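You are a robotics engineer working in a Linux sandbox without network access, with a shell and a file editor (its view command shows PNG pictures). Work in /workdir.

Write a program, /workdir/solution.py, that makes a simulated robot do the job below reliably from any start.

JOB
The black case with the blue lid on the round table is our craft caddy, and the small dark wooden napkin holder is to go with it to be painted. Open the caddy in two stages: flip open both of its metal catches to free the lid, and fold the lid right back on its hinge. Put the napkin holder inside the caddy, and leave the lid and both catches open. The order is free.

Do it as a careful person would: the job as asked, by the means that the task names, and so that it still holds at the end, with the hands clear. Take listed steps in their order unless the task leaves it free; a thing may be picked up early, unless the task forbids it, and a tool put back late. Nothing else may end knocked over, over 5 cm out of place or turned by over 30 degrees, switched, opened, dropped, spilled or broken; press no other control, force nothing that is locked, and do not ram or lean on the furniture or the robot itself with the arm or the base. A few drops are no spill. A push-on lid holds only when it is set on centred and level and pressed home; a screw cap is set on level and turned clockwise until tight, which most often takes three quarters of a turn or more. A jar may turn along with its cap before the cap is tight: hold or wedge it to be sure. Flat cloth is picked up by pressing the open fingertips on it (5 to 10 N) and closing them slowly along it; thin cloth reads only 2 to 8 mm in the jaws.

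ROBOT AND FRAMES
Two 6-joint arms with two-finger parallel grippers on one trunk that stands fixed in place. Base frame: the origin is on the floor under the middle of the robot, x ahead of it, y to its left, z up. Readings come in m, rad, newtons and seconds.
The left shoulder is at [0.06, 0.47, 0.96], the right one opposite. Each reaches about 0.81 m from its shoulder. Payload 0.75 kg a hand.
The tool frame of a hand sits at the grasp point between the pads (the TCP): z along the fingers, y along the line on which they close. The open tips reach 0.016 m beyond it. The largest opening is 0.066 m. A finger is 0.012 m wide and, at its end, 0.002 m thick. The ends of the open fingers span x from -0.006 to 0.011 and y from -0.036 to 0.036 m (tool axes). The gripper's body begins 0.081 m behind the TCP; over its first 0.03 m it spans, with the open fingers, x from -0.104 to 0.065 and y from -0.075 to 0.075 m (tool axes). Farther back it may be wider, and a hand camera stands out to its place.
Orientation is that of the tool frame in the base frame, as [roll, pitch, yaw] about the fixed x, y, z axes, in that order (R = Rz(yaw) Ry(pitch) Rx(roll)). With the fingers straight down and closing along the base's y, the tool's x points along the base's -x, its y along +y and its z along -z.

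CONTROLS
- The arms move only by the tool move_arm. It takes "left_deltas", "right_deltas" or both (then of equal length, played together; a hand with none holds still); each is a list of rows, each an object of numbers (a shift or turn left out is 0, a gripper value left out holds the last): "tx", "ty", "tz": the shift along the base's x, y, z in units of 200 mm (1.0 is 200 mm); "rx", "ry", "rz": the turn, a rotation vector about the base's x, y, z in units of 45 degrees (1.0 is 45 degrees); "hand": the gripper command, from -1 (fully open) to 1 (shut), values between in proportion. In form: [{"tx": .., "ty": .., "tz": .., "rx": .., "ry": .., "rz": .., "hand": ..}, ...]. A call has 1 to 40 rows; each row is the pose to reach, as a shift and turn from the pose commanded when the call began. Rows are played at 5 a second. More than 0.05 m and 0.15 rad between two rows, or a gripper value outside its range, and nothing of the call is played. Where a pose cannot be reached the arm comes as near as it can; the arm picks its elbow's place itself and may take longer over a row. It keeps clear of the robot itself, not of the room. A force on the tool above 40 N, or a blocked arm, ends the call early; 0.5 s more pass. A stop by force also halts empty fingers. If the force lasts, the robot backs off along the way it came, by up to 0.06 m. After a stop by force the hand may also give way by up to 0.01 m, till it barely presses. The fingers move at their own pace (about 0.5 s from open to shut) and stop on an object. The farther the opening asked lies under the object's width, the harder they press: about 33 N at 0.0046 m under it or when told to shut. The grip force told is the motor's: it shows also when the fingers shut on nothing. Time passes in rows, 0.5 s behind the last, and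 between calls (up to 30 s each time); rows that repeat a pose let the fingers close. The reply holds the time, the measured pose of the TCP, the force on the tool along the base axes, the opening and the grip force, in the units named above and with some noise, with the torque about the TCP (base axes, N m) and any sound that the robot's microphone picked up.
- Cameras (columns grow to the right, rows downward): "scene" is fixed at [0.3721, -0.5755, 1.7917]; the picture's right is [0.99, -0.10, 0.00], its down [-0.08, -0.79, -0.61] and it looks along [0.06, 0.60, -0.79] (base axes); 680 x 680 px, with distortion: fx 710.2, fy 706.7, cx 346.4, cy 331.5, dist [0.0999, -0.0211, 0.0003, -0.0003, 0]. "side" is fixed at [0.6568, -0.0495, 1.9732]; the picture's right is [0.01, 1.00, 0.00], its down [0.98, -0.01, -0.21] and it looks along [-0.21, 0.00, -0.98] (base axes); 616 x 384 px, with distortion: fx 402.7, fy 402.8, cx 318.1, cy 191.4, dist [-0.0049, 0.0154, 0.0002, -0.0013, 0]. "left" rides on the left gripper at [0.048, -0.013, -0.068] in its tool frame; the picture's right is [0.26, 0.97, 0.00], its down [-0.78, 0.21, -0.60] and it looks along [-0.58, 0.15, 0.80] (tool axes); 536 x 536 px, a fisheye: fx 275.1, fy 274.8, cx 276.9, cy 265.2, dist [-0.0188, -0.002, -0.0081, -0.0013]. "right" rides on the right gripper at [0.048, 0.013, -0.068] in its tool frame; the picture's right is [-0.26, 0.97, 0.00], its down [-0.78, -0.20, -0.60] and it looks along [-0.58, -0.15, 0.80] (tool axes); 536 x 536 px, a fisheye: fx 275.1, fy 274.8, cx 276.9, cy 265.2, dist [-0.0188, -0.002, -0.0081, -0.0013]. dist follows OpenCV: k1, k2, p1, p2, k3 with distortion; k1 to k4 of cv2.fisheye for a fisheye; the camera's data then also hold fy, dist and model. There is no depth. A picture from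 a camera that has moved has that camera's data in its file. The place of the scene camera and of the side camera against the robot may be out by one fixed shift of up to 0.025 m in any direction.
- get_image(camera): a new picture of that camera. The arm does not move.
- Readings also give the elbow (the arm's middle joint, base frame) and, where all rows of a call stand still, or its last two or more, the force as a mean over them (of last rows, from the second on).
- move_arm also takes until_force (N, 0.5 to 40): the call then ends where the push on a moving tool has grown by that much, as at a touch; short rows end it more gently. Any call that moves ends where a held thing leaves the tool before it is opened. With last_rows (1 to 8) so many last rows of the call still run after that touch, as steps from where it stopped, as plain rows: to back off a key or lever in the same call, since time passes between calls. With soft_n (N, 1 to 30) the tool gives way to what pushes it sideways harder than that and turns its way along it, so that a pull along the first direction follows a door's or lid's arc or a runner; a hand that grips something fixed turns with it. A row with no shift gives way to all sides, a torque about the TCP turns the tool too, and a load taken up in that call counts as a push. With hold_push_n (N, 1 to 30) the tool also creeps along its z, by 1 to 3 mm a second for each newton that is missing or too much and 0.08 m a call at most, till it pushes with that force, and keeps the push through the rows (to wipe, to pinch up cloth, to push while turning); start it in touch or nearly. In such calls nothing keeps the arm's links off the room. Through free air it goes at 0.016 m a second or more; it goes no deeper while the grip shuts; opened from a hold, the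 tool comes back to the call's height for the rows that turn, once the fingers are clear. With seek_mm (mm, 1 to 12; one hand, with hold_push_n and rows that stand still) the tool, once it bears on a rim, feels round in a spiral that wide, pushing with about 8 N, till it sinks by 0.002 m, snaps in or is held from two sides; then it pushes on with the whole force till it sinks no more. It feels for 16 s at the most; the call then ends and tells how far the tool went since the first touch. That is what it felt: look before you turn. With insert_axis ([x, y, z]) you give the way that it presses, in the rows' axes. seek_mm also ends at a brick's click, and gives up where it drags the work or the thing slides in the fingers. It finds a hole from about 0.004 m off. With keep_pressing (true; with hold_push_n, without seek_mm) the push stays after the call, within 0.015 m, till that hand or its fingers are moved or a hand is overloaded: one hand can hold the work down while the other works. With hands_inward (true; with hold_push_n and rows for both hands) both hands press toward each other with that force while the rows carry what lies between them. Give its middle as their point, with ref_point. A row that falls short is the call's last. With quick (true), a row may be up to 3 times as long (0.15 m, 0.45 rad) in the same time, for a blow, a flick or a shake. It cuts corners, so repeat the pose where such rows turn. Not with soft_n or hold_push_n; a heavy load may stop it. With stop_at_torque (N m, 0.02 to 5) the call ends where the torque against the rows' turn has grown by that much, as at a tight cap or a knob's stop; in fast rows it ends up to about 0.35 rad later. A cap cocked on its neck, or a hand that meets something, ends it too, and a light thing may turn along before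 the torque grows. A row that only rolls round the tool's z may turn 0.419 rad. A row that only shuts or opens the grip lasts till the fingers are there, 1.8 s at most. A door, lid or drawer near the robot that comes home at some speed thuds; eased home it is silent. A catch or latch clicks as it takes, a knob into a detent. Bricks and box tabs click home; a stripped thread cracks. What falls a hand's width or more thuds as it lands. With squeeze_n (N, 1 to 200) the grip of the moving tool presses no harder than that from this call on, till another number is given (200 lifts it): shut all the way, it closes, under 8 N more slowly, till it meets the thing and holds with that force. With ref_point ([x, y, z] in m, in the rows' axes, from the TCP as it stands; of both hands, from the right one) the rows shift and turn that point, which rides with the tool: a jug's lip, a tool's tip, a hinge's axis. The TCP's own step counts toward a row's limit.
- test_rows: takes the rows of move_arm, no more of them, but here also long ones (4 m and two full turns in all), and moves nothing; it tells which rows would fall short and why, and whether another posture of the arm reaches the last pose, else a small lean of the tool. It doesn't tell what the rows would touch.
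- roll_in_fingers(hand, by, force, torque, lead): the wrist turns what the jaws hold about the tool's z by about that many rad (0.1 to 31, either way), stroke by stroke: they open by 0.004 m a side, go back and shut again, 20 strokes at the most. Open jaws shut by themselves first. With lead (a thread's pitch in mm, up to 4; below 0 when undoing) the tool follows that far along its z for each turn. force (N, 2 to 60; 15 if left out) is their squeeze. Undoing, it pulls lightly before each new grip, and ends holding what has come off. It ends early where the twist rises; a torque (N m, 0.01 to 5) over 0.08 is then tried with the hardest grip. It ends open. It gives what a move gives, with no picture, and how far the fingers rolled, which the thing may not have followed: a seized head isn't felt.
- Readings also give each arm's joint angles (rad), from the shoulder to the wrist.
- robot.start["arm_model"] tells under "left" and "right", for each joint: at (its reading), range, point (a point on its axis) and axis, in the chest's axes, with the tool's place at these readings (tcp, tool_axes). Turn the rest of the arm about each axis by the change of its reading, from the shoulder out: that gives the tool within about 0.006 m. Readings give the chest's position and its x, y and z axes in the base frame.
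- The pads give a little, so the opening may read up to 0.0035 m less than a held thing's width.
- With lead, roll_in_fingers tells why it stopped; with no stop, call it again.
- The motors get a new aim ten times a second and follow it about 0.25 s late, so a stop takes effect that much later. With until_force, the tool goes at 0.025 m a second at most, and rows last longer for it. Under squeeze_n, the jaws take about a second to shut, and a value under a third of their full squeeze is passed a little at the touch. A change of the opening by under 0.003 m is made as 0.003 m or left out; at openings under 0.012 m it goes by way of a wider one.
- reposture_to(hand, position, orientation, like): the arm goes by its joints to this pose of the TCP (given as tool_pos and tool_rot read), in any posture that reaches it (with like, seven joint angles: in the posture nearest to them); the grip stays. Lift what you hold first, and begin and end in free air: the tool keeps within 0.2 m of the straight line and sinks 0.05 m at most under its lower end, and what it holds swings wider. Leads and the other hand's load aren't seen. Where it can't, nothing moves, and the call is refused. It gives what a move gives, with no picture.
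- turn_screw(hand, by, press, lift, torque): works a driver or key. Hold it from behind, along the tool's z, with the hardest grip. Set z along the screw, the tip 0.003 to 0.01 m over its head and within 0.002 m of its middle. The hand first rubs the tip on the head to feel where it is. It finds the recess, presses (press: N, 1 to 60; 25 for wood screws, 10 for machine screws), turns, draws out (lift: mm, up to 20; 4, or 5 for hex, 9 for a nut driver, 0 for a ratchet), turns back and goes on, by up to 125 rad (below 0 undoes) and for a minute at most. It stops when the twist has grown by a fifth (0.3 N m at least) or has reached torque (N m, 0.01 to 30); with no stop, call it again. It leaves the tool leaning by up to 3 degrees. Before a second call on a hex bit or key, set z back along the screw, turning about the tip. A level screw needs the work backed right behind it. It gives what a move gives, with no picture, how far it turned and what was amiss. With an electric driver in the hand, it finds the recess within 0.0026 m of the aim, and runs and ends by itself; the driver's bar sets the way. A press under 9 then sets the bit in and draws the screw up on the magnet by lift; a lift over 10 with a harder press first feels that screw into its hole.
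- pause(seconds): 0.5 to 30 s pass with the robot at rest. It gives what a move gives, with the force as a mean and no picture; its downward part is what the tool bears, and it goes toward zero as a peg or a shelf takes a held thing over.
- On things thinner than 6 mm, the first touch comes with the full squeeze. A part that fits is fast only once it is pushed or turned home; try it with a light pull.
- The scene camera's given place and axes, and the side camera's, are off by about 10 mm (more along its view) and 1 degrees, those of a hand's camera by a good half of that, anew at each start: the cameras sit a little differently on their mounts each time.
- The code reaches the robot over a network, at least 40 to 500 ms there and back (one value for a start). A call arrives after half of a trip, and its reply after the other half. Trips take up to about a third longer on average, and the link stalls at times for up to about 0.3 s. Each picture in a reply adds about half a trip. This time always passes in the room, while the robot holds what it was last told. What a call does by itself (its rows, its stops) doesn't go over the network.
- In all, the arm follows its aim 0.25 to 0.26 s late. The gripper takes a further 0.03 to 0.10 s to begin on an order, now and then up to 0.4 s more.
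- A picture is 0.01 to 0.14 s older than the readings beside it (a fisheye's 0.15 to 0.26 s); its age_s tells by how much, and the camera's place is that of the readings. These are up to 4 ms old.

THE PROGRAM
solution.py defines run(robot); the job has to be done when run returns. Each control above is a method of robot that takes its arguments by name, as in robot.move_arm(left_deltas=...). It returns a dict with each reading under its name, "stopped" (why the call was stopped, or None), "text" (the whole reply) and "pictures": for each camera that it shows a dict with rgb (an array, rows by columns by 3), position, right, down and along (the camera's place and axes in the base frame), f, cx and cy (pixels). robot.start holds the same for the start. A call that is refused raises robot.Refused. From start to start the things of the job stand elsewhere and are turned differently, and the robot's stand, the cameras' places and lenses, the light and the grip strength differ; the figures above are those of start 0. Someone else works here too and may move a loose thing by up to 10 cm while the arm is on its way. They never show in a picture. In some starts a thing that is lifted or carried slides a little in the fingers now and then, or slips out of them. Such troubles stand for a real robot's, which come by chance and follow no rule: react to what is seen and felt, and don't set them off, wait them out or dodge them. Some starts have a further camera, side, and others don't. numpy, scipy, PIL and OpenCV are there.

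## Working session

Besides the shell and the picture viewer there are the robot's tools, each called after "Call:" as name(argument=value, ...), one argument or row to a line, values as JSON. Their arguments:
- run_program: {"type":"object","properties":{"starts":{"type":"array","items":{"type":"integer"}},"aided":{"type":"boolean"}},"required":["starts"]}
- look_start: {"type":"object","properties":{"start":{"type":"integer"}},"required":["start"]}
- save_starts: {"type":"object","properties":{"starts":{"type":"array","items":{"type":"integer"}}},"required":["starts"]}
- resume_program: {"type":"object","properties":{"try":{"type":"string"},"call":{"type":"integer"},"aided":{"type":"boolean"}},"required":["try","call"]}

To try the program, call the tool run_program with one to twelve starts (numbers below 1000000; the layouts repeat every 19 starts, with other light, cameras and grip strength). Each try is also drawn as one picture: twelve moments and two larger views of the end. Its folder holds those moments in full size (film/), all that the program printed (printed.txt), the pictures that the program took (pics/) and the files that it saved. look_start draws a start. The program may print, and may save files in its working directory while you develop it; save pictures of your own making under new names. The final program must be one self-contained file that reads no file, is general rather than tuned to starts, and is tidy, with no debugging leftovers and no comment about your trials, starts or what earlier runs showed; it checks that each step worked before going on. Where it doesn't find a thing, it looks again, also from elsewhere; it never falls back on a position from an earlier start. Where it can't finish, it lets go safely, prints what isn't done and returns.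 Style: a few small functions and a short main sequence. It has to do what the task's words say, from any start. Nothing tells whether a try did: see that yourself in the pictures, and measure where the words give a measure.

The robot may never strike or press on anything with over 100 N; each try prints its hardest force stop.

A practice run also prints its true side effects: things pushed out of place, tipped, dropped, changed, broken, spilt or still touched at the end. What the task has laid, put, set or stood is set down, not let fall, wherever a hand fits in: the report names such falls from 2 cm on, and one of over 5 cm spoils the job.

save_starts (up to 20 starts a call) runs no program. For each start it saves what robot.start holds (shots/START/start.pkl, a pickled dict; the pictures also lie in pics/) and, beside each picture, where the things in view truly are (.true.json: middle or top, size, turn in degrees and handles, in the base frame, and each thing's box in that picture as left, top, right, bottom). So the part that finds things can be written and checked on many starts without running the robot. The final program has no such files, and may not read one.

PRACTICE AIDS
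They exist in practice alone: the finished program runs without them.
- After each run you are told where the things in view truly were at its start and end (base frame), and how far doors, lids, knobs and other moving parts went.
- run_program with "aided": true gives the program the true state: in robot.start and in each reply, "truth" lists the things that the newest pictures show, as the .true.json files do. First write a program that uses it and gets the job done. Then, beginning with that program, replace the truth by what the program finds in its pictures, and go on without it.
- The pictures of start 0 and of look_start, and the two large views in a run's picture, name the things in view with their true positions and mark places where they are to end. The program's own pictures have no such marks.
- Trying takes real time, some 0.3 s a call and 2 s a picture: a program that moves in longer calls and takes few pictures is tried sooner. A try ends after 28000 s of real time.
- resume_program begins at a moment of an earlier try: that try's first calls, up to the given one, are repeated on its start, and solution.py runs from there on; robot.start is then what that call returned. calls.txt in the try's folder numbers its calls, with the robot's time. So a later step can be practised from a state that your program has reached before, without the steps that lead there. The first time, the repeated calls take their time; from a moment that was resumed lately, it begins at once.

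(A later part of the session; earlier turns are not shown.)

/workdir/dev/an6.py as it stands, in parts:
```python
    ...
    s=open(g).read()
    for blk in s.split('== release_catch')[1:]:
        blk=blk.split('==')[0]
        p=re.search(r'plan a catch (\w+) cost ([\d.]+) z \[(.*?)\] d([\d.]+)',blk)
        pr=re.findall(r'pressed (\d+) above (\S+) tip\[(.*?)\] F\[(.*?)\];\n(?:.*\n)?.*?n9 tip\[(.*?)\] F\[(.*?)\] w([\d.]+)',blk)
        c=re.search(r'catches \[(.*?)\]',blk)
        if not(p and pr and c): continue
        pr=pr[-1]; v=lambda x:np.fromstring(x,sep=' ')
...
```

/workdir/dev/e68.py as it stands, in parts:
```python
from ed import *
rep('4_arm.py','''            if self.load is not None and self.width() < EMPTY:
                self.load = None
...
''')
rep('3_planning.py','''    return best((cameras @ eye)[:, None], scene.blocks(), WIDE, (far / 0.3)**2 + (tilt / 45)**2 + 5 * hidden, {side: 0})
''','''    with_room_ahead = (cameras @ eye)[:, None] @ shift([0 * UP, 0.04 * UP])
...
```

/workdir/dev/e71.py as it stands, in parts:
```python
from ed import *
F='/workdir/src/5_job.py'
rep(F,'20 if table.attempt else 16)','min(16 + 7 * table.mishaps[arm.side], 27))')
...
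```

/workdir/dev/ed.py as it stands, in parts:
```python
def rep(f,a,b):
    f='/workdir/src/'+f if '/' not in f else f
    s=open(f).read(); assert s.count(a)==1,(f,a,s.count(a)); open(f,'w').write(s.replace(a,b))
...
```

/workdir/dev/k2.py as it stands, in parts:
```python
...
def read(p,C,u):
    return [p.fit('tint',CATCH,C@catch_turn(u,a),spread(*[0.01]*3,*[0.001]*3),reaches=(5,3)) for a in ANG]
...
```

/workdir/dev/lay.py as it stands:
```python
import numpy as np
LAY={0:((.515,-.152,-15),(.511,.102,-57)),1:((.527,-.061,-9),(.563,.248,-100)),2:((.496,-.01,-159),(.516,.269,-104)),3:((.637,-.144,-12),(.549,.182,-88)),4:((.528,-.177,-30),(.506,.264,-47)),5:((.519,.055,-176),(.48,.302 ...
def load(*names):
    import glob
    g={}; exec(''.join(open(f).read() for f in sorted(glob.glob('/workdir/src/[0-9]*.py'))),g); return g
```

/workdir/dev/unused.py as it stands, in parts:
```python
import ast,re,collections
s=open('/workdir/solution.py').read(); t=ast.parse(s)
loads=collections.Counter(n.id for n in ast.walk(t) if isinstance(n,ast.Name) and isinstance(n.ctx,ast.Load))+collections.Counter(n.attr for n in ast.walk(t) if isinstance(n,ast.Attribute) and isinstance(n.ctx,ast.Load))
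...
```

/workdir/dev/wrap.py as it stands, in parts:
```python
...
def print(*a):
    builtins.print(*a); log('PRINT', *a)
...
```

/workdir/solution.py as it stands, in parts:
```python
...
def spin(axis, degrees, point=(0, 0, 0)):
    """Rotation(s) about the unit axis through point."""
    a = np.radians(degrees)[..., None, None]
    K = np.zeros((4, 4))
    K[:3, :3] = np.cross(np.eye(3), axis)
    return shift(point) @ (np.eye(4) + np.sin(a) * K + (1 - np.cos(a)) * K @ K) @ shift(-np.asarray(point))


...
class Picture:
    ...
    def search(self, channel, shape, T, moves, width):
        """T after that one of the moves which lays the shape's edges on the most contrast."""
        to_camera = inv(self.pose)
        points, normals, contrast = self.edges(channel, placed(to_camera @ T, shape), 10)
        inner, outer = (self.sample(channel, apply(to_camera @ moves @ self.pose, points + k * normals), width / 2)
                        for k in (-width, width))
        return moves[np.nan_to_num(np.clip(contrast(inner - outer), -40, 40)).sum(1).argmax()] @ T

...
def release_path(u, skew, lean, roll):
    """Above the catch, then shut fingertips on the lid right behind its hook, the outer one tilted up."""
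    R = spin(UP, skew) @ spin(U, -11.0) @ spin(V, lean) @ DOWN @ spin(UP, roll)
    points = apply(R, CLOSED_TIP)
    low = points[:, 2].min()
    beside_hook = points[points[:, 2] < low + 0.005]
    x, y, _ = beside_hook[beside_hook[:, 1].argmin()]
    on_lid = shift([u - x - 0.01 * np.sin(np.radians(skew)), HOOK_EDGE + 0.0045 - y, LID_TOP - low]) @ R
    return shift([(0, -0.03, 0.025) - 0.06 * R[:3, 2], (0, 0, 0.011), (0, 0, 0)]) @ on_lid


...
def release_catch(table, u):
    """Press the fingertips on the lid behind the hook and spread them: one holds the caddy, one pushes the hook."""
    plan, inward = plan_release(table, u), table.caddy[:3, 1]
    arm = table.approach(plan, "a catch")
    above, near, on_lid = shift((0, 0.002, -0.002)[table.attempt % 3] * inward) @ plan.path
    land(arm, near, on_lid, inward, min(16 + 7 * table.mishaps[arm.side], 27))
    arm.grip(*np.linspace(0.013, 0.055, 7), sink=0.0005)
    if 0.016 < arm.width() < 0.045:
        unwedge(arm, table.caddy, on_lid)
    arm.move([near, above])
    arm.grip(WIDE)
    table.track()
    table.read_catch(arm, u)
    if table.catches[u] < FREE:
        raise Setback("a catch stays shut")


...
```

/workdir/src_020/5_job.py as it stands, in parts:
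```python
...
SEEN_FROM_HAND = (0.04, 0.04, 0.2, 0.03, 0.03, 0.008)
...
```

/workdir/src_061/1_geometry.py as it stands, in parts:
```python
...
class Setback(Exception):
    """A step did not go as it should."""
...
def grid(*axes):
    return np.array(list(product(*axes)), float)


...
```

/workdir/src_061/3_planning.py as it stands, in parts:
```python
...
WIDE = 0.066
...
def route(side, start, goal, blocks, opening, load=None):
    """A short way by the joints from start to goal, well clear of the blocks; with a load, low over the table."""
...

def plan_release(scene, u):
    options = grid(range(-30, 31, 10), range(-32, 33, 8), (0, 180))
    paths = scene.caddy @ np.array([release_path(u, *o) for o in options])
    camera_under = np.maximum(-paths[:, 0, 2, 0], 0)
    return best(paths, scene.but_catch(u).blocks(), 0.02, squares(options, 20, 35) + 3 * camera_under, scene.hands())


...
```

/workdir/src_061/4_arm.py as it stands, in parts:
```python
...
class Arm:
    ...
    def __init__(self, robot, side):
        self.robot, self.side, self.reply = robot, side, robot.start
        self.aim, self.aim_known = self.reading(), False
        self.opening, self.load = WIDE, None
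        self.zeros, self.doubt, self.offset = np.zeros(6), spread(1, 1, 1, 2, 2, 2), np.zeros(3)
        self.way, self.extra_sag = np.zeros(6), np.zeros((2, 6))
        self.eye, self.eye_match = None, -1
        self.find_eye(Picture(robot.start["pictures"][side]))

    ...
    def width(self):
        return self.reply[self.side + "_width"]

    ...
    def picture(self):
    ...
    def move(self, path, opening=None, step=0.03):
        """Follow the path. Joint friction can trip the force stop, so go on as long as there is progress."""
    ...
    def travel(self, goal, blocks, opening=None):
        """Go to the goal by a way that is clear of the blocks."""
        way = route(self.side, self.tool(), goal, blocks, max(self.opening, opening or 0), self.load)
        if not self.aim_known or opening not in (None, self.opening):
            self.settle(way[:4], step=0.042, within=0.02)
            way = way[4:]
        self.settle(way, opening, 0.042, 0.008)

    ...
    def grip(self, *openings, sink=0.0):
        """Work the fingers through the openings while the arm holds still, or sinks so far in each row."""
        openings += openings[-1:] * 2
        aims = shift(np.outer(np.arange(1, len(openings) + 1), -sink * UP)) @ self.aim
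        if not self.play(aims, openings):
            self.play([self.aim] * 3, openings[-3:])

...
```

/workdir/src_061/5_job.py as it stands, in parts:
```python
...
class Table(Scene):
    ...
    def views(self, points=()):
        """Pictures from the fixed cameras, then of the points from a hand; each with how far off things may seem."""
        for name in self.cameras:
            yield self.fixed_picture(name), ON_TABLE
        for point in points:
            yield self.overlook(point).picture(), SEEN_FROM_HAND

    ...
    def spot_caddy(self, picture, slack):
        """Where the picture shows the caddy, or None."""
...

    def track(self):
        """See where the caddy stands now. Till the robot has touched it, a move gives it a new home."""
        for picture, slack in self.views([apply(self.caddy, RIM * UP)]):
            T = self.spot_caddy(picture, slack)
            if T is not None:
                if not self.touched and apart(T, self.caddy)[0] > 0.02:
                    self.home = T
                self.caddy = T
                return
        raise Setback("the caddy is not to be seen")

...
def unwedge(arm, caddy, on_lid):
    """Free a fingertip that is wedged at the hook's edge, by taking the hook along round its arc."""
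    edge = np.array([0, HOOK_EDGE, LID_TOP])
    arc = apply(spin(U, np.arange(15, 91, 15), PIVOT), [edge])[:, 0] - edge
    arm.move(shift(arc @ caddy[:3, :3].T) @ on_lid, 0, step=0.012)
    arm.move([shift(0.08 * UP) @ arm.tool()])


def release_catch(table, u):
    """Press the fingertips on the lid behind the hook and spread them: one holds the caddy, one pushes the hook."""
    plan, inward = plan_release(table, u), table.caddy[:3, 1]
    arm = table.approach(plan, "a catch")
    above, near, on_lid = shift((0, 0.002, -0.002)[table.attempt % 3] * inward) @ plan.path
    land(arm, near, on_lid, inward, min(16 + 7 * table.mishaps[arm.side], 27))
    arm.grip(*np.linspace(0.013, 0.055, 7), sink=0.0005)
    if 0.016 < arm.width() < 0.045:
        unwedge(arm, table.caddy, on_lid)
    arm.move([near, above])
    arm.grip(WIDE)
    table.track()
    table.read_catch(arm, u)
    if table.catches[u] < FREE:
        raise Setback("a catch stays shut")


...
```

View /workdir/view/a.png

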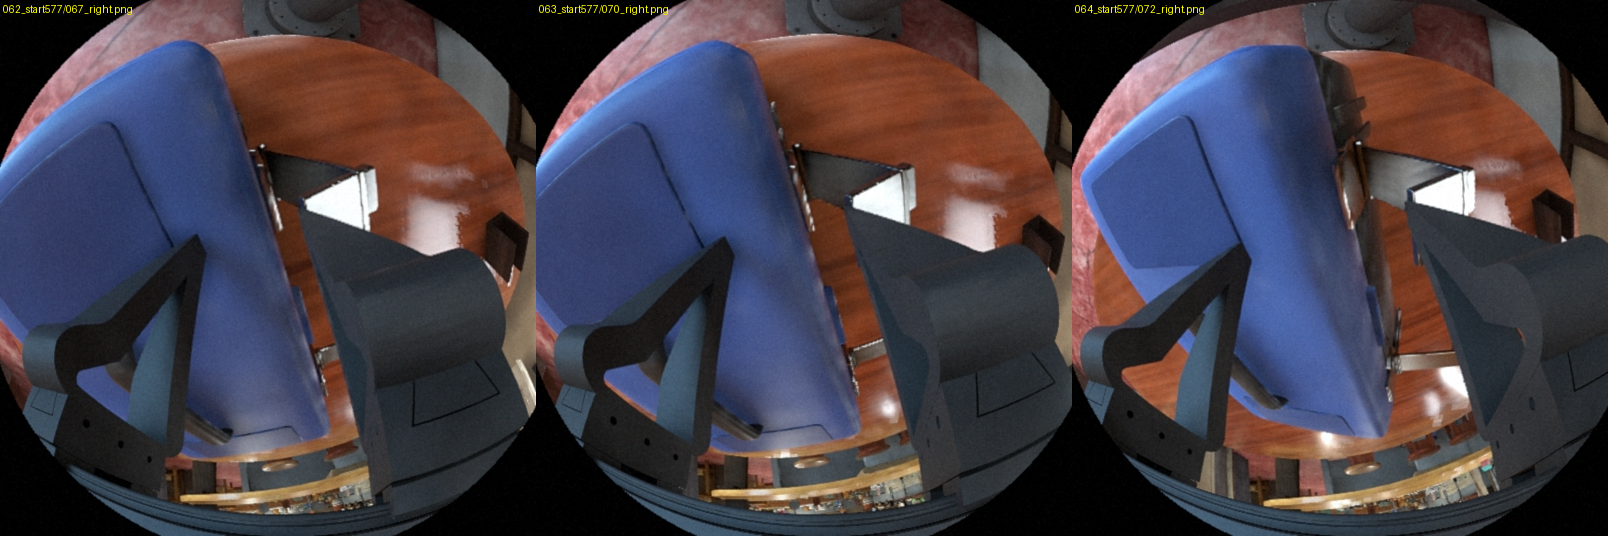

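```bash
cd /workdir; cat > dev/an7.py <<'EOF'
import glob,re,numpy as np
for name in ('release_catch','fold_catch'):
  rows=[]
  for g in sorted(glob.glob('/workdir/runs/0[345]*/log.txt')):
    s=open(g).read()
    for blk in s.split('== '+name)[1:]:
        blk=blk.split('==')[0]
        m=re.findall(r' n3 tip\[(.*?)\] F\[(.*?)\] w6[56]\.\d d\S+ *\n +(?:track|eye)',blk)
        if m: rows.append((np.fromstring(m[-1][1],sep=' ')[2],g[14:26],m[-1],'stopped' in blk))
  rows.sort(); z=np.array([r[0] for r in rows]); print(name,len(z),np.percentile(z,[0,1,5,50,95,100])); [print(r) for r in rows[:5]]
EOF
python dev/an7.py; for f in $(grep -lE " n9 .*w(28|35|52)\.[0-9] d\S+ stopped" runs/04[4-9]*/log.txt runs/05*/log.txt); do echo $f; grep -v "    ~" $f | grep -E -B1 -A7 " n9 .*w(28|35|52)\.[0-9] d\S+ stopped" | sed -E 's/ +/ /g' | cut -c1-100; done
```

```text
release_catch 187 [-11. -11. -10.  -2.   8.  11.]
(np.float64(-11.0), '033_start75/', (' -80 -108  261', ' -4  -4 -11'), False)
(np.float64(-11.0), '038_start104', ('119 -95 268', '-11 -11 -11'), False)
(np.float64(-11.0), '038_start106', ('119 -98 267', '-11 -10 -11'), False)
(np.float64(-11.0), '050_start330', ('117 -96 265', '-12  -6 -11'), False)
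(np.float64(-10.0), '033_start66/', ('117 -96 263', '-12 -11 -10'), False)
fold_catch 215 [-13. -12. -11.  -4.   6.  13.]
(np.float64(-13.0), '034_start82/', ('-112 -135  269', '-14 -10 -13'), False)
(np.float64(-13.0), '052_start336', (' 113 -137  266', '-15 -13 -13'), False)
(np.float64(-12.0), '038_start121', (' 113 -133  267', '-13 -10 -12'), False)
(np.float64(-12.0), '049_start329', ('  94 -142  264', '-20  -3 -12'), False)
(np.float64(-12.0), '050_start330', (' 113 -134  268', '-14 -10 -12'), False)
runs/048_start313/log.txt
 pressed 16 above -0.9 tip[118 -78 179] F[ 0 -2 21];
 .r #54 n9 tip[123 -83 182] F[-1 2 6] w28.8 d0.447 stopped in row 4 (right hand): F at 40 N (the rea
 .r #55 n3 tip[124 -81 188] F[-2 4 20] w36.7 d0.447 
 .r #56 n13 tip[ 115 -181 138] F[1 1 6] w0.0 d0.502 
 .r #57 n5 tip[ 111 -183 227] F[-14 -13 -10] w0.0 d0.544 
 .r #58 n8 tip[114 -96 273] F[-11 -11 -11] w0.0 d0.518 
 .r #59 n3 tip[115 -97 272] F[-4 -3 -1] w66.0 d0.519 
 track m0.80 (0.431,-0.295,161) away 81 TRUE 95 70 -0 too[0.424, -0.289, 0.891]160.0/0 nap[0.528, 0.
 register r #61 m0.90 new[ 0 -1 0][-0.2 -0.1 0.1] z[ 0.4 -0.1 0.5 -2.4 -2.7 3.3]
runs/051_start334/log.txt
 pressed 16 above -1.4 tip[118 -78 178] F[ 6 1 25];
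 .r #53 n9 tip[117 -95 185] F[-2 -3 -7] w52.5 d0.456 stopped in row 9 (right hand): F at 42 N (the r
 .r #54 n3 tip[117 -95 185] F[-2 -1 2] w54.8 d0.456 
 .r #55 n5 tip[115 -95 271] F[-10 -10 -10] w55.1 d0.515 
 .r #56 n3 tip[115 -95 271] F[-11 -10 -10] w65.9 d0.515 
 track m0.77 (0.478,-0.196,-136) away 100 
 register r #58 m0.90 new[0 0 0][-0.1 0.2 0. ] z[-0.9 0.2 0.1 0.9 0.8 5.3]
 catches [95.0, 22.0]
== fold_catch #58 0.112
runs/051_start339/log.txt
 pressed 16 above -1.6 tip[119 -77 178] F[ 1 -2 19];
 .r #53 n9 tip[125 -84 184] F[ 0 -4 -11] w35.3 d0.446 stopped in row 6 (right hand): F at 40 N (the 
 .r #54 n3 tip[126 -84 184] F[-7 1 7] w37.8 d0.446 
 .r #55 n13 tip[ 116 -180 137] F[1 1 5] w0.0 d0.489 
 .r #56 n5 tip[ 113 -182 221] F[-10 -14 -10] w0.0 d0.531 
 .r #57 n8 tip[115 -95 271] F[-11 -12 -12] w0.0 d0.514 
 .r #58 n3 tip[115 -95 271] F[0 1 1] w65.7 d0.514 
 track m0.70 (0.445,-0.266,178) away 111 
 register r #60 m0.90 new[-1 -1 -1][ 0.7 -0.5 0.1] z[-0.4 -0. 0.6 0.2 -1.1 0.8]
```

```bash
cd /workdir; cat > dev/an8.py <<'EOF'
import glob,re,numpy as np,collections
C=collections.defaultdict(lambda:[0,0,0,0]); 
for g in sorted(glob.glob('/workdir/runs/0*/log.txt')):
    src=open(g.replace('log.txt','solution.py')).read()
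    if 'spin(U, -11.0) @ spin(V, lean)' not in src: continue
    s=open(g).read()
    for blk in s.split('== release_catch')[1:]:
        blk=blk.split('==')[0]
        p=re.search(r'plan a catch (\w+) cost ([\d.]+) z \[(.*?)\] d([\d.]+)',blk)
        pr=re.findall(r'pressed (\d+) above (\S+) tip\[(.*?)\] F\[(.*?)\];\n(?:.*\n)?.*?n9 tip\[(.*?)\] F\[(.*?)\] w([\d.]+)(.*)',blk)
        if not(p and pr): continue
        pr=pr[-1]; z=np.fromstring(p[3],sep=' '); h=np.hypot(z[0],z[1])
        lean=8*round(np.degrees(np.arcsin(np.sqrt(max(0,h*h-0.1908**2)/(1-0.1908**2))))/8)
        w=float(pr[6]); c=C[lean]; c[0]+=1; c[1]+=w<49.5; c[2]+='stays shut' in blk; c[3]+='stopped' in pr[7]
        if w<50.9 or 'stopped' in pr[7]: print(g[14:26],p[1][0],lean,z,p[4],*[re.sub(' +',' ',x) for x in pr[:7]],'STOP'*('stopped' in pr[7]),sep='|')
print('lean: n, wedged, stays shut, force stop'); [print(k,C[k]) for k in sorted(C)]
EOF
python dev/an8.py
```

```text
021_start2/l|r|32|[-0.49 -0.25 -0.83]|0.557|20|-0.8| 99 -78 181| 0 5 23| 99 -79 183|2 4 2|8.1|
029_start65/|r|0|[ 0.   -0.19 -0.98]|0.524|16|-1.1|119 -76 178| 8 3 28|115 -87 184|0 0 3|54.0|STOP
029_start66/|r|0|[ 0.   -0.19 -0.98]|0.508|16|-1.0|118 -77 178| 5 3 19|123 -81 182| 5 11 31|26.7|
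029_start66/|r|16|[ 0.24 -0.23 -0.94]|0.558|20|-2.2|112 -83 179| 6 7 25|106 -91 187|14 16 30|50.4|
048_start313|r|0|[ 0.   -0.19 -0.98]|0.511|16|-0.9|118 -78 179| 0 -2 21|123 -83 182|-1 2 6|28.8|STOP
051_start334|r|0|[ 0.   -0.19 -0.98]|0.510|16|-1.4|118 -78 178| 6 1 25|117 -95 185|-2 -3 -7|52.5|STOP
051_start339|r|0|[ 0.   -0.19 -0.98]|0.511|16|-1.6|119 -77 178| 1 -2 19|125 -84 184| 0 -4 -11|35.3|STOP
lean: n, wedged, stays shut, force stop
0 [37, 3, 0, 4]
8 [14, 0, 0, 0]
16 [48, 0, 0, 0]
24 [23, 0, 0, 0]
32 [171, 1, 12, 0]
```

```bash
cd /workdir; cat > dev/e72.py <<'EOF'
from ed import *
rep('3_planning.py','''def plan_release(scene, u):
    options = grid(range(-30, 31, 10), range(-32, 33, 8), (0, 180))''','''def plan_release(scene, u):
    """The fingers always lean along the caddy: a fingertip that lies flat on the lid can wedge under the hook."""
    options = grid(range(-30, 31, 10), (-32, -24, -16, 16, 24, 32), (0, 180))''')
F='5_job.py'
rep(F,'''    def track(self):
''','''    def caddy_rests(self, arm):
        """Whether a fixed camera, or that hand from where it is, sees the caddy level on the table."""
        return (any(self.spot_caddy(*view) is not None for view in self.views())
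                or self.spot_caddy(arm.picture(), SEEN_FROM_HAND) is not None)

    def track(self):
''')
rep(F,'''def release_catch(table, u):
''','''def leave_hook(table, arm, above, near, on_lid):
    """Lift the hand off the lid. A fingertip is wedged if the jaws have stalled, or if the caddy comes up with it."""
    for attempt in range(3):
        if attempt or 0.016 < arm.width() < 0.0495:
            unwedge(arm, table.caddy, on_lid)
        arm.move([near, above])
        arm.grip(WIDE)
        if table.caddy_rests(arm):
            return
    arm.caught = True
    arm.move([near])
    raise Setback("a fingertip stays wedged at a catch")


def release_catch(table, u):
''')
rep(F,'''    if 0.016 < arm.width() < 0.045:
        unwedge(arm, table.caddy, on_lid)
    arm.move([near, above])
    arm.grip(WIDE)
''','''    leave_hook(table, arm, above, near, on_lid)
''')
F='4_arm.py'
rep(F,'self.opening, self.load = WIDE, None','self.opening, self.load, self.caught = WIDE, None, False')
rep(F,'''        way = route(self.side''','''        if self.caught:
            raise Setback(f"the {self.side} hand is caught and has to stay where it is")
        way = route(self.side''')
EOF
cd dev; (./py p8.py > /tmp/before.txt 2>&1); ./py e72.py; ./py p8.py > /tmp/after.txt 2>&1; wc -l /tmp/before.txt; diff /tmp/before.txt /tmp/after.txt | cut -c1-130 | head -44; ./mk.sh
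```

```text
Still running in the background as job /tmp/bash_jobs.1000/a2be0c89d443 (pid 15380).
```

```bash
cd /workdir/dev; nproc; tail -5 p8.py; wc -l /tmp/before.txt /tmp/after.txt; ps aux --sort=-%cpu | head -5 | cut -c1-150
```

```text
2
    make_reachable(t,lid_cost,places_round(t.home,[0.026],[0,-14,14])+places_round(t.home,(0.06,0.1)))
    l=lid_first_cost(t,np.inf); e=holder_first_cost(t,l)[0]; p,f=plan_lid(t,SHOULDER); o.append(f'away{1000*apart(t.caddy,t.home)[0]:.0f} late{l:.1f} early{e:.1f} {f.__name__[9:13]}{p.cost:.1f}{p.side[0]} d{joints(p.side,p.path)[1].max():.3f}')
    t.lid=LID_OPEN if l<=e else 0.0; c,sd,g,sl=plan_pick(t,SHOULDER); b=plan_return(t.but(lid=LID_OPEN,holder=None))[0] if t.astray() else 0; o.append(f'pick{c:.1f}/{sl} back{b:.1f}'); W+=[min(p.cost,e),c/4,b]
    r=f'{max(W):4.1f} '+' '.join(o); print(r,flush=True); return r
if __name__=='__main__': Pool(2).map(one,[int(a) for a in sys.argv[1:]] or range(100,170),1)
  24 /tmp/before.txt
  24 total
USER       PID %CPU %MEM    VSZ   RSS TTY      STAT START   TIME COMMAND
root         1  0.3  0.3  67000 14516 ?        S<Ll Jan03   3:36 /process_api --firecracker-init --addr 0.0.0.0:2024 --max-ws-buffer-size 32768 --blocwc: /tmp/after.txt: No such file or directory
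```

```bash
kill -- -$(cat /tmp/bash_jobs.1000/a2be0c89d443/pid); sleep 1; cd /workdir/dev; grep -c leave_hook ../src/5_job.py || ./py e72.py; grep -c leave_hook ../src/5_job.py; timeout 560 ./py p8.py $(seq 0 18) > /tmp/after.txt 2>&1; sort -k2 -n /tmp/after.txt | cut -c1-140; ./mk.sh
```

```text
0
2
 3.5   0 (0.52 -0.15 -15) 2.1r/0.6r 0.2r/0.2r away0 late4.0 early4.6 fing0.6r d0.533 pick13.8/0 back0.0
 1.8   1 (0.53 -0.06 -9) H1.0r75 1.8r/0.5r 0.2r/0.2r H0.8r58 away26 late2.8 earlyinf fing1.1r d0.549 pick6.6/0 back0.0
 3.4   2 (0.50 -0.01 -159) H0.7r50 3.4l/0.6l 1.9r/0.2l H0.7r27 away26 late2.4 earlyinf hand0.8r d0.533 pick6.2/0 back0.0
 2.4   3 (0.64 -0.14 -12) H1.5r150 1.2r/0.5r 0.2r/0.2r H1.0r126 away26 late3.9 earlyinf fing1.6r d0.559 pick9.6/0 back0.0
 2.5   4 (0.53 -0.18 -30) 1.5r/0.4r 0.5r/0.2r away0 late3.3 earlyinf fing0.8r d0.517 pick9.9/0 back0.0
 2.0   5 (0.52 0.06 -176) H0.8l75 2.0l/0.6l 0.2l/0.2l H0.7l66 away26 late1.9 earlyinf fing1.1l d0.540 pick3.4/0 back0.0
 3.4   6 (0.65 -0.20 -41) L2.1r100 1.5r/0.4r 0.6r/0.2r H1.8r74 away26 late5.6 early6.2 fing2.2r d0.562 pick13.6/0 back0.0
 3.1   7 (0.62 -0.30 -170) H0.3r125 1.6r/1.6r 0.8r/0.2r H0.3r125 away0 late3.8 earlyinf hand0.7r d0.514 pick12.5/0 back0.0
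 2.7   8 (0.64 -0.14 -115) H1.4r150 1.6r/0.6r 0.3r/0.2r H1.0r126 away26 late4.2 early5.6 fing1.6r d0.563 pick10.7/0 back0.0
 2.4   9 (0.51 -0.29 166) H0.2r100 1.0r/2.2r 0.2r/0.4r H0.1r100 away0 late2.5 earlyinf hand0.2r d0.513 pick9.4/0 back0.0
 3.2  10 (0.56 -0.06 2) H1.1r125 1.7r/0.6r 0.3r/0.2r H0.7r99 away26 late4.2 early5.0 fing1.0r d0.545 pick12.8/0 back0.0
 2.6  11 (0.52 -0.10 -136) H0.4r100 2.6r/1.0r 1.0r/0.2r H0.4r100 away0 late3.2 earlyinf hand0.7r d0.511 pick10.0/0 back0.0
 1.4  12 (0.50 -0.02 -101) 1.4l/0.3l 0.7r/0.3r away0 late2.4 earlyinf fing1.2r d0.555 pick4.9/0 back0.0
 2.6  13 (0.54 0.02 -56) H0.9l100 2.6r/0.2r 1.5l/0.5r H0.7l76 away26 late2.0 earlyinf fing1.8l d0.557 pick0.6/0 back0.0
 2.7  14 (0.49 0.09 7) L2.2r225 1.7r/0.6r 0.4r/0.2r L2.7r225 away0 late3.6 earlyinf hand1.0l d0.540 pick10.4/28 back0.0
 5.4  15 (0.64 -0.23 -87) 2.9r/0.3r 5.4r/1.0r away0 late6.0 early6.8 fing2.8r d0.578 pick12.7/0 back0.0
 3.1  16 (0.49 -0.16 -178) H0.2r175 1.2r/1.6r 0.3r/0.3r H0.2r175 away0 late3.4 earlyinf hand0.3r d0.517 pick12.5/0 back0.0
 4.6  17 (0.59 0.02 -172) H3.6l150 2.1l/0.6l 0.2l/0.2l away150 late3.4 earlyinf fing3.2l d0.534 pick0.5/0 back4.6
 3.1  18 (0.61 -0.10 -138) H1.0r150 3.1r/1.5r 1.0r/0.2r away150 late3.4 earlyinf fing1.1r d0.545 pick8.9/0 back0.6
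```

```bash
cd /workdir; ls; ls dev | head -150; cat dev/mk.sh; diff -r src src_061
```

```text
dev
final_047.py
final_053.py
final_057.py
final_061.py
pics
runs
shots
solution.py
src
src_020
src_021
src_027
src_029
src_038
src_044
src_047
src_053
src_057
src_061
start0
summ.py
view
an4.py
an5.py
an6.py
an7.py
an8.py
ba.py
ba2.py
c1.py
ch.py
drag.py
drop.py
drop2.py
e1.py
e10.py
e2.py
e3.py
e4.py
e5.py
e50.py
e51.py
e52.py
e53.py
e54.py
e55.py
e56.py
e6.py
e60.py
e61.py
e62.py
e63.py
e64.py
e65.py
e66.py
e67.py
e68.py
e69.py
e7.py
e70.py
e71.py
e72.py
e8.py
e9.py
ed.py
f1.py
f2.py
g1.py
h1.py
h2.py
h3.py
h4.py
h5.py
h6.py
k.pkl
k1.py
k2.py
lay.py
lg.sh
lib0.py
lib1.py
mk.sh
mont.py
noside.py
p1.py
p2.py
p3.py
p4.py
p5.py
p6.py
p7.py
p8.py
p8.txt
p8b.txt
plot.py
py
q.pkl
q1.py
q2.py
q3.py
r1.py
r2.py
res.sh
s1.py
s2.py
s3.py
s60.py
s61.py
snag.py
t1.py
t2.py
t50.py
t51.py
t52.py
t53.py
t54.py
t55.py
t56.py
t57.py
t58.py
t59.py
t60.py
t61.py
t62.py
t63.py
trk0.py
unused.py
v1.py
v2.py
v3.py
v4.pkl
v4.py
v5.py
v6.py
vis0.py
wrap.py
x1.py
x2.py
x3.py
x4.py
x_drag.py
x_slant.py
x_tug.py
#!/bin/bash
cd /workdir; cat src/[0-9]*.py > solution.py; [ "$1" = final ] || cat dev/wrap.py >> solution.py; python -c "import solution"
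diff -r src/3_planning.py src_061/3_planning.py
306,307c306
<     """The fingers always lean along the caddy: a fingertip that lies flat on the lid can wedge under the hook."""
<     options = grid(range(-30, 31, 10), (-32, -24, -16, 16, 24, 32), (0, 180))
---
>     options = grid(range(-30, 31, 10), range(-32, 33, 8), (0, 180))
diff -r src/4_arm.py src_061/4_arm.py
37c37
<         self.opening, self.load, self.caught = WIDE, None, False
---
>         self.opening, self.load = WIDE, None
165,166d164
<         if self.caught:
<             raise Setback(f"the {self.side} hand is caught and has to stay where it is")
diff -r src/5_job.py src_061/5_job.py
116,120d115
<     def caddy_rests(self, arm):
<         """Whether a fixed camera, or that hand from where it is, sees the caddy level on the table."""
<         return (any(self.spot_caddy(*view) is not None for view in self.views())
<                 or self.spot_caddy(arm.picture(), SEEN_FROM_HAND) is not None)
< 
310,323d304
< def leave_hook(table, arm, above, near, on_lid):
<     """Lift the hand off the lid. A fingertip is wedged if the jaws have stalled, or if the caddy comes up with it."""
<     for attempt in range(3):
<         if attempt or 0.016 < arm.width() < 0.0495:
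<             unwedge(arm, table.caddy, on_lid)
<         arm.move([near, above])
<         arm.grip(WIDE)
<         if table.caddy_rests(arm):
<             return
<     arm.caught = True
<     arm.move([near])
<     raise Setback("a fingertip stays wedged at a catch")
< 
< 
331c312,315
<     leave_hook(table, arm, above, near, on_lid)
---
>     if 0.016 < arm.width() < 0.045:
>         unwedge(arm, table.caddy, on_lid)
>     arm.move([near, above])
>     arm.grip(WIDE)
```

```bash
cd /workdir; sed -n 1,420p src/5_job.py
```

```text
# ---------------------------------------------------------------- what is known of the table

LOOKOUTS = list(grid([0.52], (0.28, 0.05, -0.4), [TABLE]))


class Table(Scene):
    """The things on the table as they were last seen, and the arms that work on them."""

    def __init__(self, robot):
        super().__init__()
        self.robot = robot
        self.arms = {side: Arm(robot, side) for side in SHOULDER}
        self.cameras, self.touched = {}, False
        self.picked_at, self.at_work, self.attempt = None, None, 0

    def carrier(self):
        return next((arm for arm in self.arms.values() if arm.load is not None), None)

    def free_sides(self):
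        return [side for side, arm in self.arms.items() if arm.load is None]

    def catches_far_first(self):
        return sorted(CATCHES, key=lambda u: -apply(self.caddy, u * U)[0])

    def park(self, side):
        arm, goal = self.arms[side], links(side, PARKED)[1]
        if apart(arm.tool(), goal)[0] > 0.05:
            arm.travel(goal, self.blocks(), WIDE if arm.load is None else None)

    def withdraw(self):
        for side in SHOULDER:
            self.park(side)

    def bring(self, side, goal, opening=None, height=0.04):
        """Get the other arm out of the way and bring this one to the goal."""
        self.park(OTHER[side])
        self.arms[side].travel(goal, self.blocks(height), opening)
        return self.arms[side]

    def overlook(self, point, sides=()):
        """Bring the empty hand that does it most easily to where it looks down on the point."""
        plans = [plan_view(self, side, self.arms[side].eye, point) for side in sides or self.free_sides()]
        plan = feasible(min(plans, key=lambda p: p.cost), "a good place to look from")
        return self.bring(plan.side, plan.path[0], WIDE)

    def fixed_picture(self, name):
        picture = Picture(self.robot.get_image(camera=name)["pictures"][name])
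        picture.pose = self.cameras.get(name, picture.pose)
        return picture

    def views(self, points=()):
        """Pictures from the fixed cameras, then of the points from a hand; each with how far off things may seem."""
        for name in self.cameras:
            yield self.fixed_picture(name), ON_TABLE
        for point in points:
            yield self.overlook(point).picture(), SEEN_FROM_HAND

    def survey(self):
        """Find the caddy, and set the fixed cameras right by it and by a hand's view of it."""
        fixed = sorted(set(self.robot.start["pictures"]) - set(SHOULDER))
        pictures = {name: self.fixed_picture(name) for name in fixed}
        seen = {name: T for name in pictures for T, match in [find_caddy(pictures[name])] if match > 0.5}
        self.caddy = level(next(iter(seen.values())) if seen else self.look_round())
        arm = self.overlook(apply(self.caddy, LID_TOP * UP))
        self.register(arm, 0.056, spread(0, 0, 0.015, 0.03, 0.03, 0))
        error = arm.offset * [1, 1, 0]
        arm.offset = arm.offset - error
        self.caddy = self.home = shift(-error) @ self.caddy
        self.cameras = {name: self.caddy @ inv(T) @ pictures[name].pose
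                        for name, T in seen.items() if apart(T, self.caddy)[1] < 15}
        for name, picture in pictures.items():
            picture.pose = self.cameras.get(name, picture.pose)
        pictures.update({side: Picture(self.robot.start["pictures"][side]) for side in SHOULDER})
        self.clutter = [p for picture in pictures.values() for p in find_clutter(self.behind_caddy(picture))]

    def look_round(self):
        for y in (-0.2, 0.1):
            T, match = find_caddy(self.overlook(np.array([0.55, y, TABLE + LID_TOP])).picture())
            if match > 0.4:
                return T
        raise Setback("the caddy is not to be seen")

    def register(self, arm, reach=0.016, extra_slack=0, least=0.3):
        """Learn from the hand's view of the caddy where the hand truly is. Returns the picture."""
        picture = arm.picture()
        tool, slack = arm.tool(), arm.slack() + extra_slack
        T = picture.search("blue", self.shape(), self.caddy, slides(reach, 0.008), 8)
        T, match = picture.fit("blue", self.shape(), T, slack, shift(apply(tool, TIP)), shifted=(T - self.caddy)[:3, 3])
        if match < least:
            raise Setback("the hand doesn't see the caddy where it should be")
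        arm.correct(self.caddy @ inv(T) @ tool, slack)
        picture.pose = self.caddy @ inv(T) @ picture.pose
        return picture

    def take_bearings(self, arm):
        """Register at the shut caddy; look again and allow for larger errors if it fits badly. Returns the picture."""
        with suppress(Setback):
            return self.register(arm, least=0.65)
        return self.register(arm, 0.024, spread(*[0.03] * 3, *[0.01] * 3))

    def spot_caddy(self, picture, slack):
        """Where the picture shows the caddy, or None."""
        fits = [picture.fit("blue", self.shape(), self.caddy, slack, reaches=(12, 8, 5, 4, 3))]
        moves = slides(0.152, 0.008, (-12, -6, 0, 6, 12), self.caddy[:3, 3])
        T = picture.search("blue", self.shape(), self.caddy, moves, 5)
        fits += [picture.fit("blue", self.shape(), T, slack, reaches=(12, 8, 5, 4, 3))]
        T, match = max(fits, key=lambda f: f[1])
        return level(T) if match > 0.45 else None

    def glance(self):
        """Where a fixed camera shows the caddy; where it is expected if an arm hides it."""
        return next((T for view in self.views() if (T := self.spot_caddy(*view)) is not None), self.caddy)

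    def caddy_rests(self, arm):
        """Whether a fixed camera, or that hand from where it is, sees the caddy level on the table."""
        return (any(self.spot_caddy(*view) is not None for view in self.views())
                or self.spot_caddy(arm.picture(), SEEN_FROM_HAND) is not None)

    def track(self):
        """See where the caddy stands now. Till the robot has touched it, a move gives it a new home."""
        for picture, slack in self.views([apply(self.caddy, RIM * UP)]):
            T = self.spot_caddy(picture, slack)
            if T is not None:
                if not self.touched and apart(T, self.caddy)[0] > 0.02:
                    self.home = T
                self.caddy = T
                return
        raise Setback("the caddy is not to be seen")

    def approach(self, plan, what):
        """Bring the hand to the start of the plan, and make sure from there of where the caddy is."""
        empty = self.arms[feasible(plan, what).side].load is None
        arm = self.bring(plan.side, plan.path[0], WIDE if empty else None, 0.04 * empty)
        if (apart(self.glance(), self.caddy) > (0.015, 4)).any():
            raise Setback("the caddy has been moved")
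        if not empty:
            arm.check_load()
        self.at_work = plan.side
        if self.lid == 0:
            self.take_bearings(arm)
        else:
            with suppress(Setback):
                self.register(arm, 0.024, least=0.55)
        self.touched = True
        return arm

    def read_catch(self, arm, u):
        """See from the hand how much of the lid the hook still covers."""
        angles = (FREED, 12.0, 6.0, 0.0)
        self.catches[u] = FREED
        picture = self.take_bearings(arm)
        shapes = [caddy_shape({**self.catches, u: a}, 0) for a in angles]
        points = grid(u + np.linspace(-0.012, 0.012, 7), np.linspace(-0.135, -0.078, 39), (0.15, 0.165, 0.183))
        self.catches[u] = angles[picture.votes(self.caddy, shapes, points).argmax()]

    def read_lid(self):
        angles = (0.0, 55.0, 65.0, 75.0, 85.0, LID_OPEN)
        on_lid = grid(np.linspace(-0.18, 0.18, 19), np.linspace(-0.09, 0.09, 10), [0.15])
        points = apply(lid_turn(angles), on_lid).reshape(-1, 3)
        views = self.views(() if self.cameras else [apply(self.caddy, RIM * UP)])
        shapes = [caddy_shape(self.catches, a) for a in angles]
        self.lid = angles[sum(picture.votes(self.caddy, shapes, points) for picture, _ in views).argmax()]

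    def behind_caddy(self, picture):
        """The picture, with the caddy noted as something that hides part of it."""
        picture.cover = picture.cover + placed(inv(picture.pose) @ self.caddy, self.shape(), IGNORED)
        return picture

    def find_holder(self):
        """See where the holder is now. Once a hand has had it, it may lie anywhere, and on any of its sides."""
        for T in chain(self.standing_holders() if self.picked_at is None else (), self.lying_holders()):
            self.holder = T
            return
        raise Setback("the napkin holder is not to be seen")

    def standing_holders(self):
        near = [] if self.holder is None else [self.holder[:3, 3]]
        for picture, slack in self.views(near + LOOKOUTS):
            T, match = find_standing(self.behind_caddy(picture), self.caddy, slack)
            if match > 0.55:
                yield level(T)

    def lying_holders(self):
        for point in self.likely_spots():
            with suppress(Setback):
                picture = self.overlook(point).picture()
                T, match = find_lying(picture if self.in_caddy(point) else self.behind_caddy(picture), point)
                if match > 0.64:
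                    yield T

    def likely_spots(self):
        """Points of the ground near which the holder may lie: where it was left, in the caddy, and at dark shapes."""
        if self.holder is not None:
            middle = apply(self.holder, HOLDER_MIDDLE)
            yield np.r_[middle[:2], TABLE + FLOOR * self.in_caddy(middle)]
        if self.picked_at is not None:
            yield from filter(self.in_caddy, apply(self.caddy, grid((-0.08, 0.08), [0], [FLOOR])))
        self.withdraw()
        for picture, _ in self.views(LOOKOUTS):
            yield from (T[:3, 3] for T, _ in islice(dark_shapes(self.behind_caddy(picture), self.caddy), 1))

    def holder_stowed(self):
        self.find_holder()
        return self.in_caddy(apply(self.holder, HOLDER_MIDDLE))


# ---------------------------------------------------------------- sliding the caddy into reach and back

def take_handle(arm, path):
    """Come down astride the carrying handle till the fingertips touch the lid, and grip it."""
    arm.settle(path[1:2], 0.05)
    arm.press(path[2], 4)
    arm.clasp(PLATE, 0.032, path[1::-1], "the caddy's handle")


def take_lip(arm, path):
    arm.settle(path[1:2], 0.022)
    arm.move(path[2:3], step=0.006)
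    arm.clasp(EMPTY, PLATE, path[1::-1], "the lid's lip")


def face_wall(arm, path):
    arm.settle(path[1:2], 0, within=0.004)
    arm.move(path[2:3], step=0.008)


def plan_slide(scene, target):
    """The easiest way to slide the caddy: a plan, and the function that takes hold."""
    ways = [(plan_haul, take_handle), (plan_tug, take_lip)] if scene.lid == 0 else [(plan_shove, face_wall)]
    return min(((plan(scene, target), take_hold) for plan, take_hold in ways), key=lambda p: p[0].cost)


def slide_caddy(table, target):
    """Slide the caddy to the target; if it is gripped, go on by as much as it lags behind the soft arm."""
    plan, take_hold = plan_slide(table, target)
    arm = table.approach(plan, "the caddy")
    take_hold(arm, plan.path)
    goal = shift(arm.above(plan.path[2]) * UP) @ plan.path[3]
    try:
        arm.move([goal], step=0.008)
        table.caddy = target
        lag = target @ inv(table.glance())
        if arm.width() > EMPTY and (apart(lag @ target, target) < (0.03, 12)).all():
            arm.move([lag @ goal], step=0.004)
    finally:
        if arm.width() > EMPTY:
            arm.grip(arm.width() + 0.028)
    arm.move([arm.tool() @ inv(plan.path[3]) @ plan.path[4]])
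    table.track()
    if apart(table.caddy, target)[0] > 0.025:
        raise Setback("the caddy didn't come along")


def places_round(centre, radii, turns=(0,)):
    """Places for the caddy at the centre, and nearer to the robot."""
    ways = [0 * U] + [apply(spin(UP, angle), radius * U) for radius in radii for angle in range(100, 261, 20)]
    return [shift(way) @ centre @ spin(UP, turn) for turn in turns for way in ways]


def make_reachable(table, cost_in, places):
    """Slide the caddy to one of the places if that makes the coming work much easier."""
    least, choice = cost_in(table, IMPOSSIBLE) - 3, None
    if least < 4:
        return
    for target in places:
        cost = (apart(target, table.home) / (0.03, 10)).sum() + crowding(table, target)
        if cost < least:
            cost += plan_slide(table, target)[0].cost / 2
        if cost < least:
            cost += cost_in(table.but(caddy=target), least - cost)
        if cost < least:
            least, choice = cost, target
    if choice is not None:
        slide_caddy(table, choice)


def return_caddy(table):
    table.track()
    for _ in range(2):
        if table.astray():
            slide_caddy(table, plan_return(table.but(holder=None))[1])
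    if table.astray():
        raise Setback("the caddy isn't back in its place")


# ---------------------------------------------------------------- the catches

def land(arm, near, on_lid, inward, force):
    """Press the fingertips on the lid; land them anew if they skid inward."""
    nudge = 0
    for _ in range(3):
        arm.settle([shift(nudge * inward) @ near], 0)
        arm.press(shift(nudge * inward) @ on_lid, force)
        skid = difference(arm.tool(), on_lid)[3:] @ inward
        if skid < 0.0025:
            return
        nudge -= min(skid, 0.003)


def unwedge(arm, caddy, on_lid):
    """Free a fingertip that is wedged at the hook's edge, by taking the hook along round its arc."""
    edge = np.array([0, HOOK_EDGE, LID_TOP])
    arc = apply(spin(U, np.arange(15, 91, 15), PIVOT), [edge])[:, 0] - edge
    arm.move(shift(arc @ caddy[:3, :3].T) @ on_lid, 0, step=0.012)
    arm.move([shift(0.08 * UP) @ arm.tool()])


def leave_hook(table, arm, above, near, on_lid):
    """Lift the hand off the lid. A fingertip is wedged if the jaws have stalled, or if the caddy comes up with it."""
    for attempt in range(3):
        if attempt or 0.016 < arm.width() < 0.0495:
            unwedge(arm, table.caddy, on_lid)
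        arm.move([near, above])
        arm.grip(WIDE)
        if table.caddy_rests(arm):
            return
    arm.caught = True
    arm.move([near])
    raise Setback("a fingertip stays wedged at a catch")


def release_catch(table, u):
    """Press the fingertips on the lid behind the hook and spread them: one holds the caddy, one pushes the hook."""
    plan, inward = plan_release(table, u), table.caddy[:3, 1]
    arm = table.approach(plan, "a catch")
    above, near, on_lid = shift((0, 0.002, -0.002)[table.attempt % 3] * inward) @ plan.path
    land(arm, near, on_lid, inward, min(16 + 7 * table.mishaps[arm.side], 27))
    arm.grip(*np.linspace(0.013, 0.055, 7), sink=0.0005)
    leave_hook(table, arm, above, near, on_lid)
    table.track()
    table.read_catch(arm, u)
    if table.catches[u] < FREE:
        raise Setback("a catch stays shut")


def fold_catch(table, u):
    """Push the freed catch out and down till the fingertip rests on it at its stop."""
    plan = plan_fold(table, u)
    arm = table.approach(plan, "a catch")
    arm.settle(plan.path[1:2], 0, within=0.004)
    arm.move(plan.path[2:-2], step=0.012)
    at_stop = 0.005 < arm.above(plan.path[-3]) < 0.05
    arm.settle([shift(0.03 * UP) @ arm.tool(), plan.path[-1]], within=0.01)
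    arm.grip(WIDE)
    table.track()
    if table.lid == 0:
        table.read_catch(arm, u)
    if table.catches[u] < FREE or not at_stop:
        raise Setback("a catch isn't right open")
    table.catches[u] = CATCH_OPEN


def catch_cost(u, scene, limit):
    """How hard the work that is left on that catch would be, if that is under the limit."""
    cost = 1.5 * plan_release(scene, u).cost if scene.catches[u] < FREE else 0
    return max(cost, 1.5 * plan_fold(scene, u).cost) if cost < limit else cost


def open_catch(table, u):
    table.track()
    make_reachable(table, partial(catch_cost, u), places_round(table.caddy, np.linspace(0.025, 0.25, 10)))
    if table.catches[u] < FREE:
        release_catch(table, u)
    fold_catch(table, u)


# ---------------------------------------------------------------- the lid

def swing_by_fingertips(arm, path):
    arm.settle(path[1:2], 0)
    arm.move(path[2:], step=0.012)


def swing_by_handle(arm, path):
    """Aim higher by as much as the lid holds the soft arm down. Past upright, let it down on the open fingertips."""
    take_handle(arm, path)
    try:
        ajar = shift(0.01 * UP) @ path[3]
        arm.move([ajar], step=0.012)
        arm.move(shift(np.outer((1, 0.7, 0.25, 0, 0), -arm.above(ajar) * UP)) @ path[4:-3], step=0.012)
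    finally:
        arm.grip(0.045)
    arm.move(path[-3:], step=0.012)


def plan_lid(scene, sides):
    """The easier way to swing the lid: a plan, and the function that carries it out."""
    if scene.lid > 0:
        return plan_push(scene, sides), swing_by_fingertips
    ways = (plan_lip(scene, sides), swing_by_fingertips), (plan_handle(scene, sides), swing_by_handle)
    return min(ways, key=lambda p: p[0].cost)


def lid_first_cost(scene, limit):
    cost = plan_lid(scene, scene.free_sides())[0].cost
    if cost < limit and scene.holder is not None:
        cost += plan_pick(scene.but(lid=LID_OPEN), SHOULDER)[0] / 4
    return cost


def holder_first_cost(scene, limit):
    """How hard the rest is if one hand takes the holder out of the lid's way first; and that hand."""
    options = [(IMPOSSIBLE, None)]
    for side in SHOULDER if scene.holder is not None and limit > 4 else ():
        cost = 4 + plan_lid(scene.but(holder=None), [OTHER[side]])[0].cost
        options.append((cost + plan_pick(scene, [side])[0] / 4 if cost < limit else cost, side))
    return min(options, key=lambda o: o[0])


def lid_cost(scene, limit):
    """How hard the rest of the job is with the caddy standing there, if that is under the limit."""
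    back = 5.5 + plan_return(scene.but(lid=LID_OPEN, holder=None))[0] / 2 if scene.astray() else 0
    if back >= limit:
        return back
    cost = lid_first_cost(scene, limit - back)
    return back + min(cost, holder_first_cost(scene, min(cost, limit - back))[0])
```

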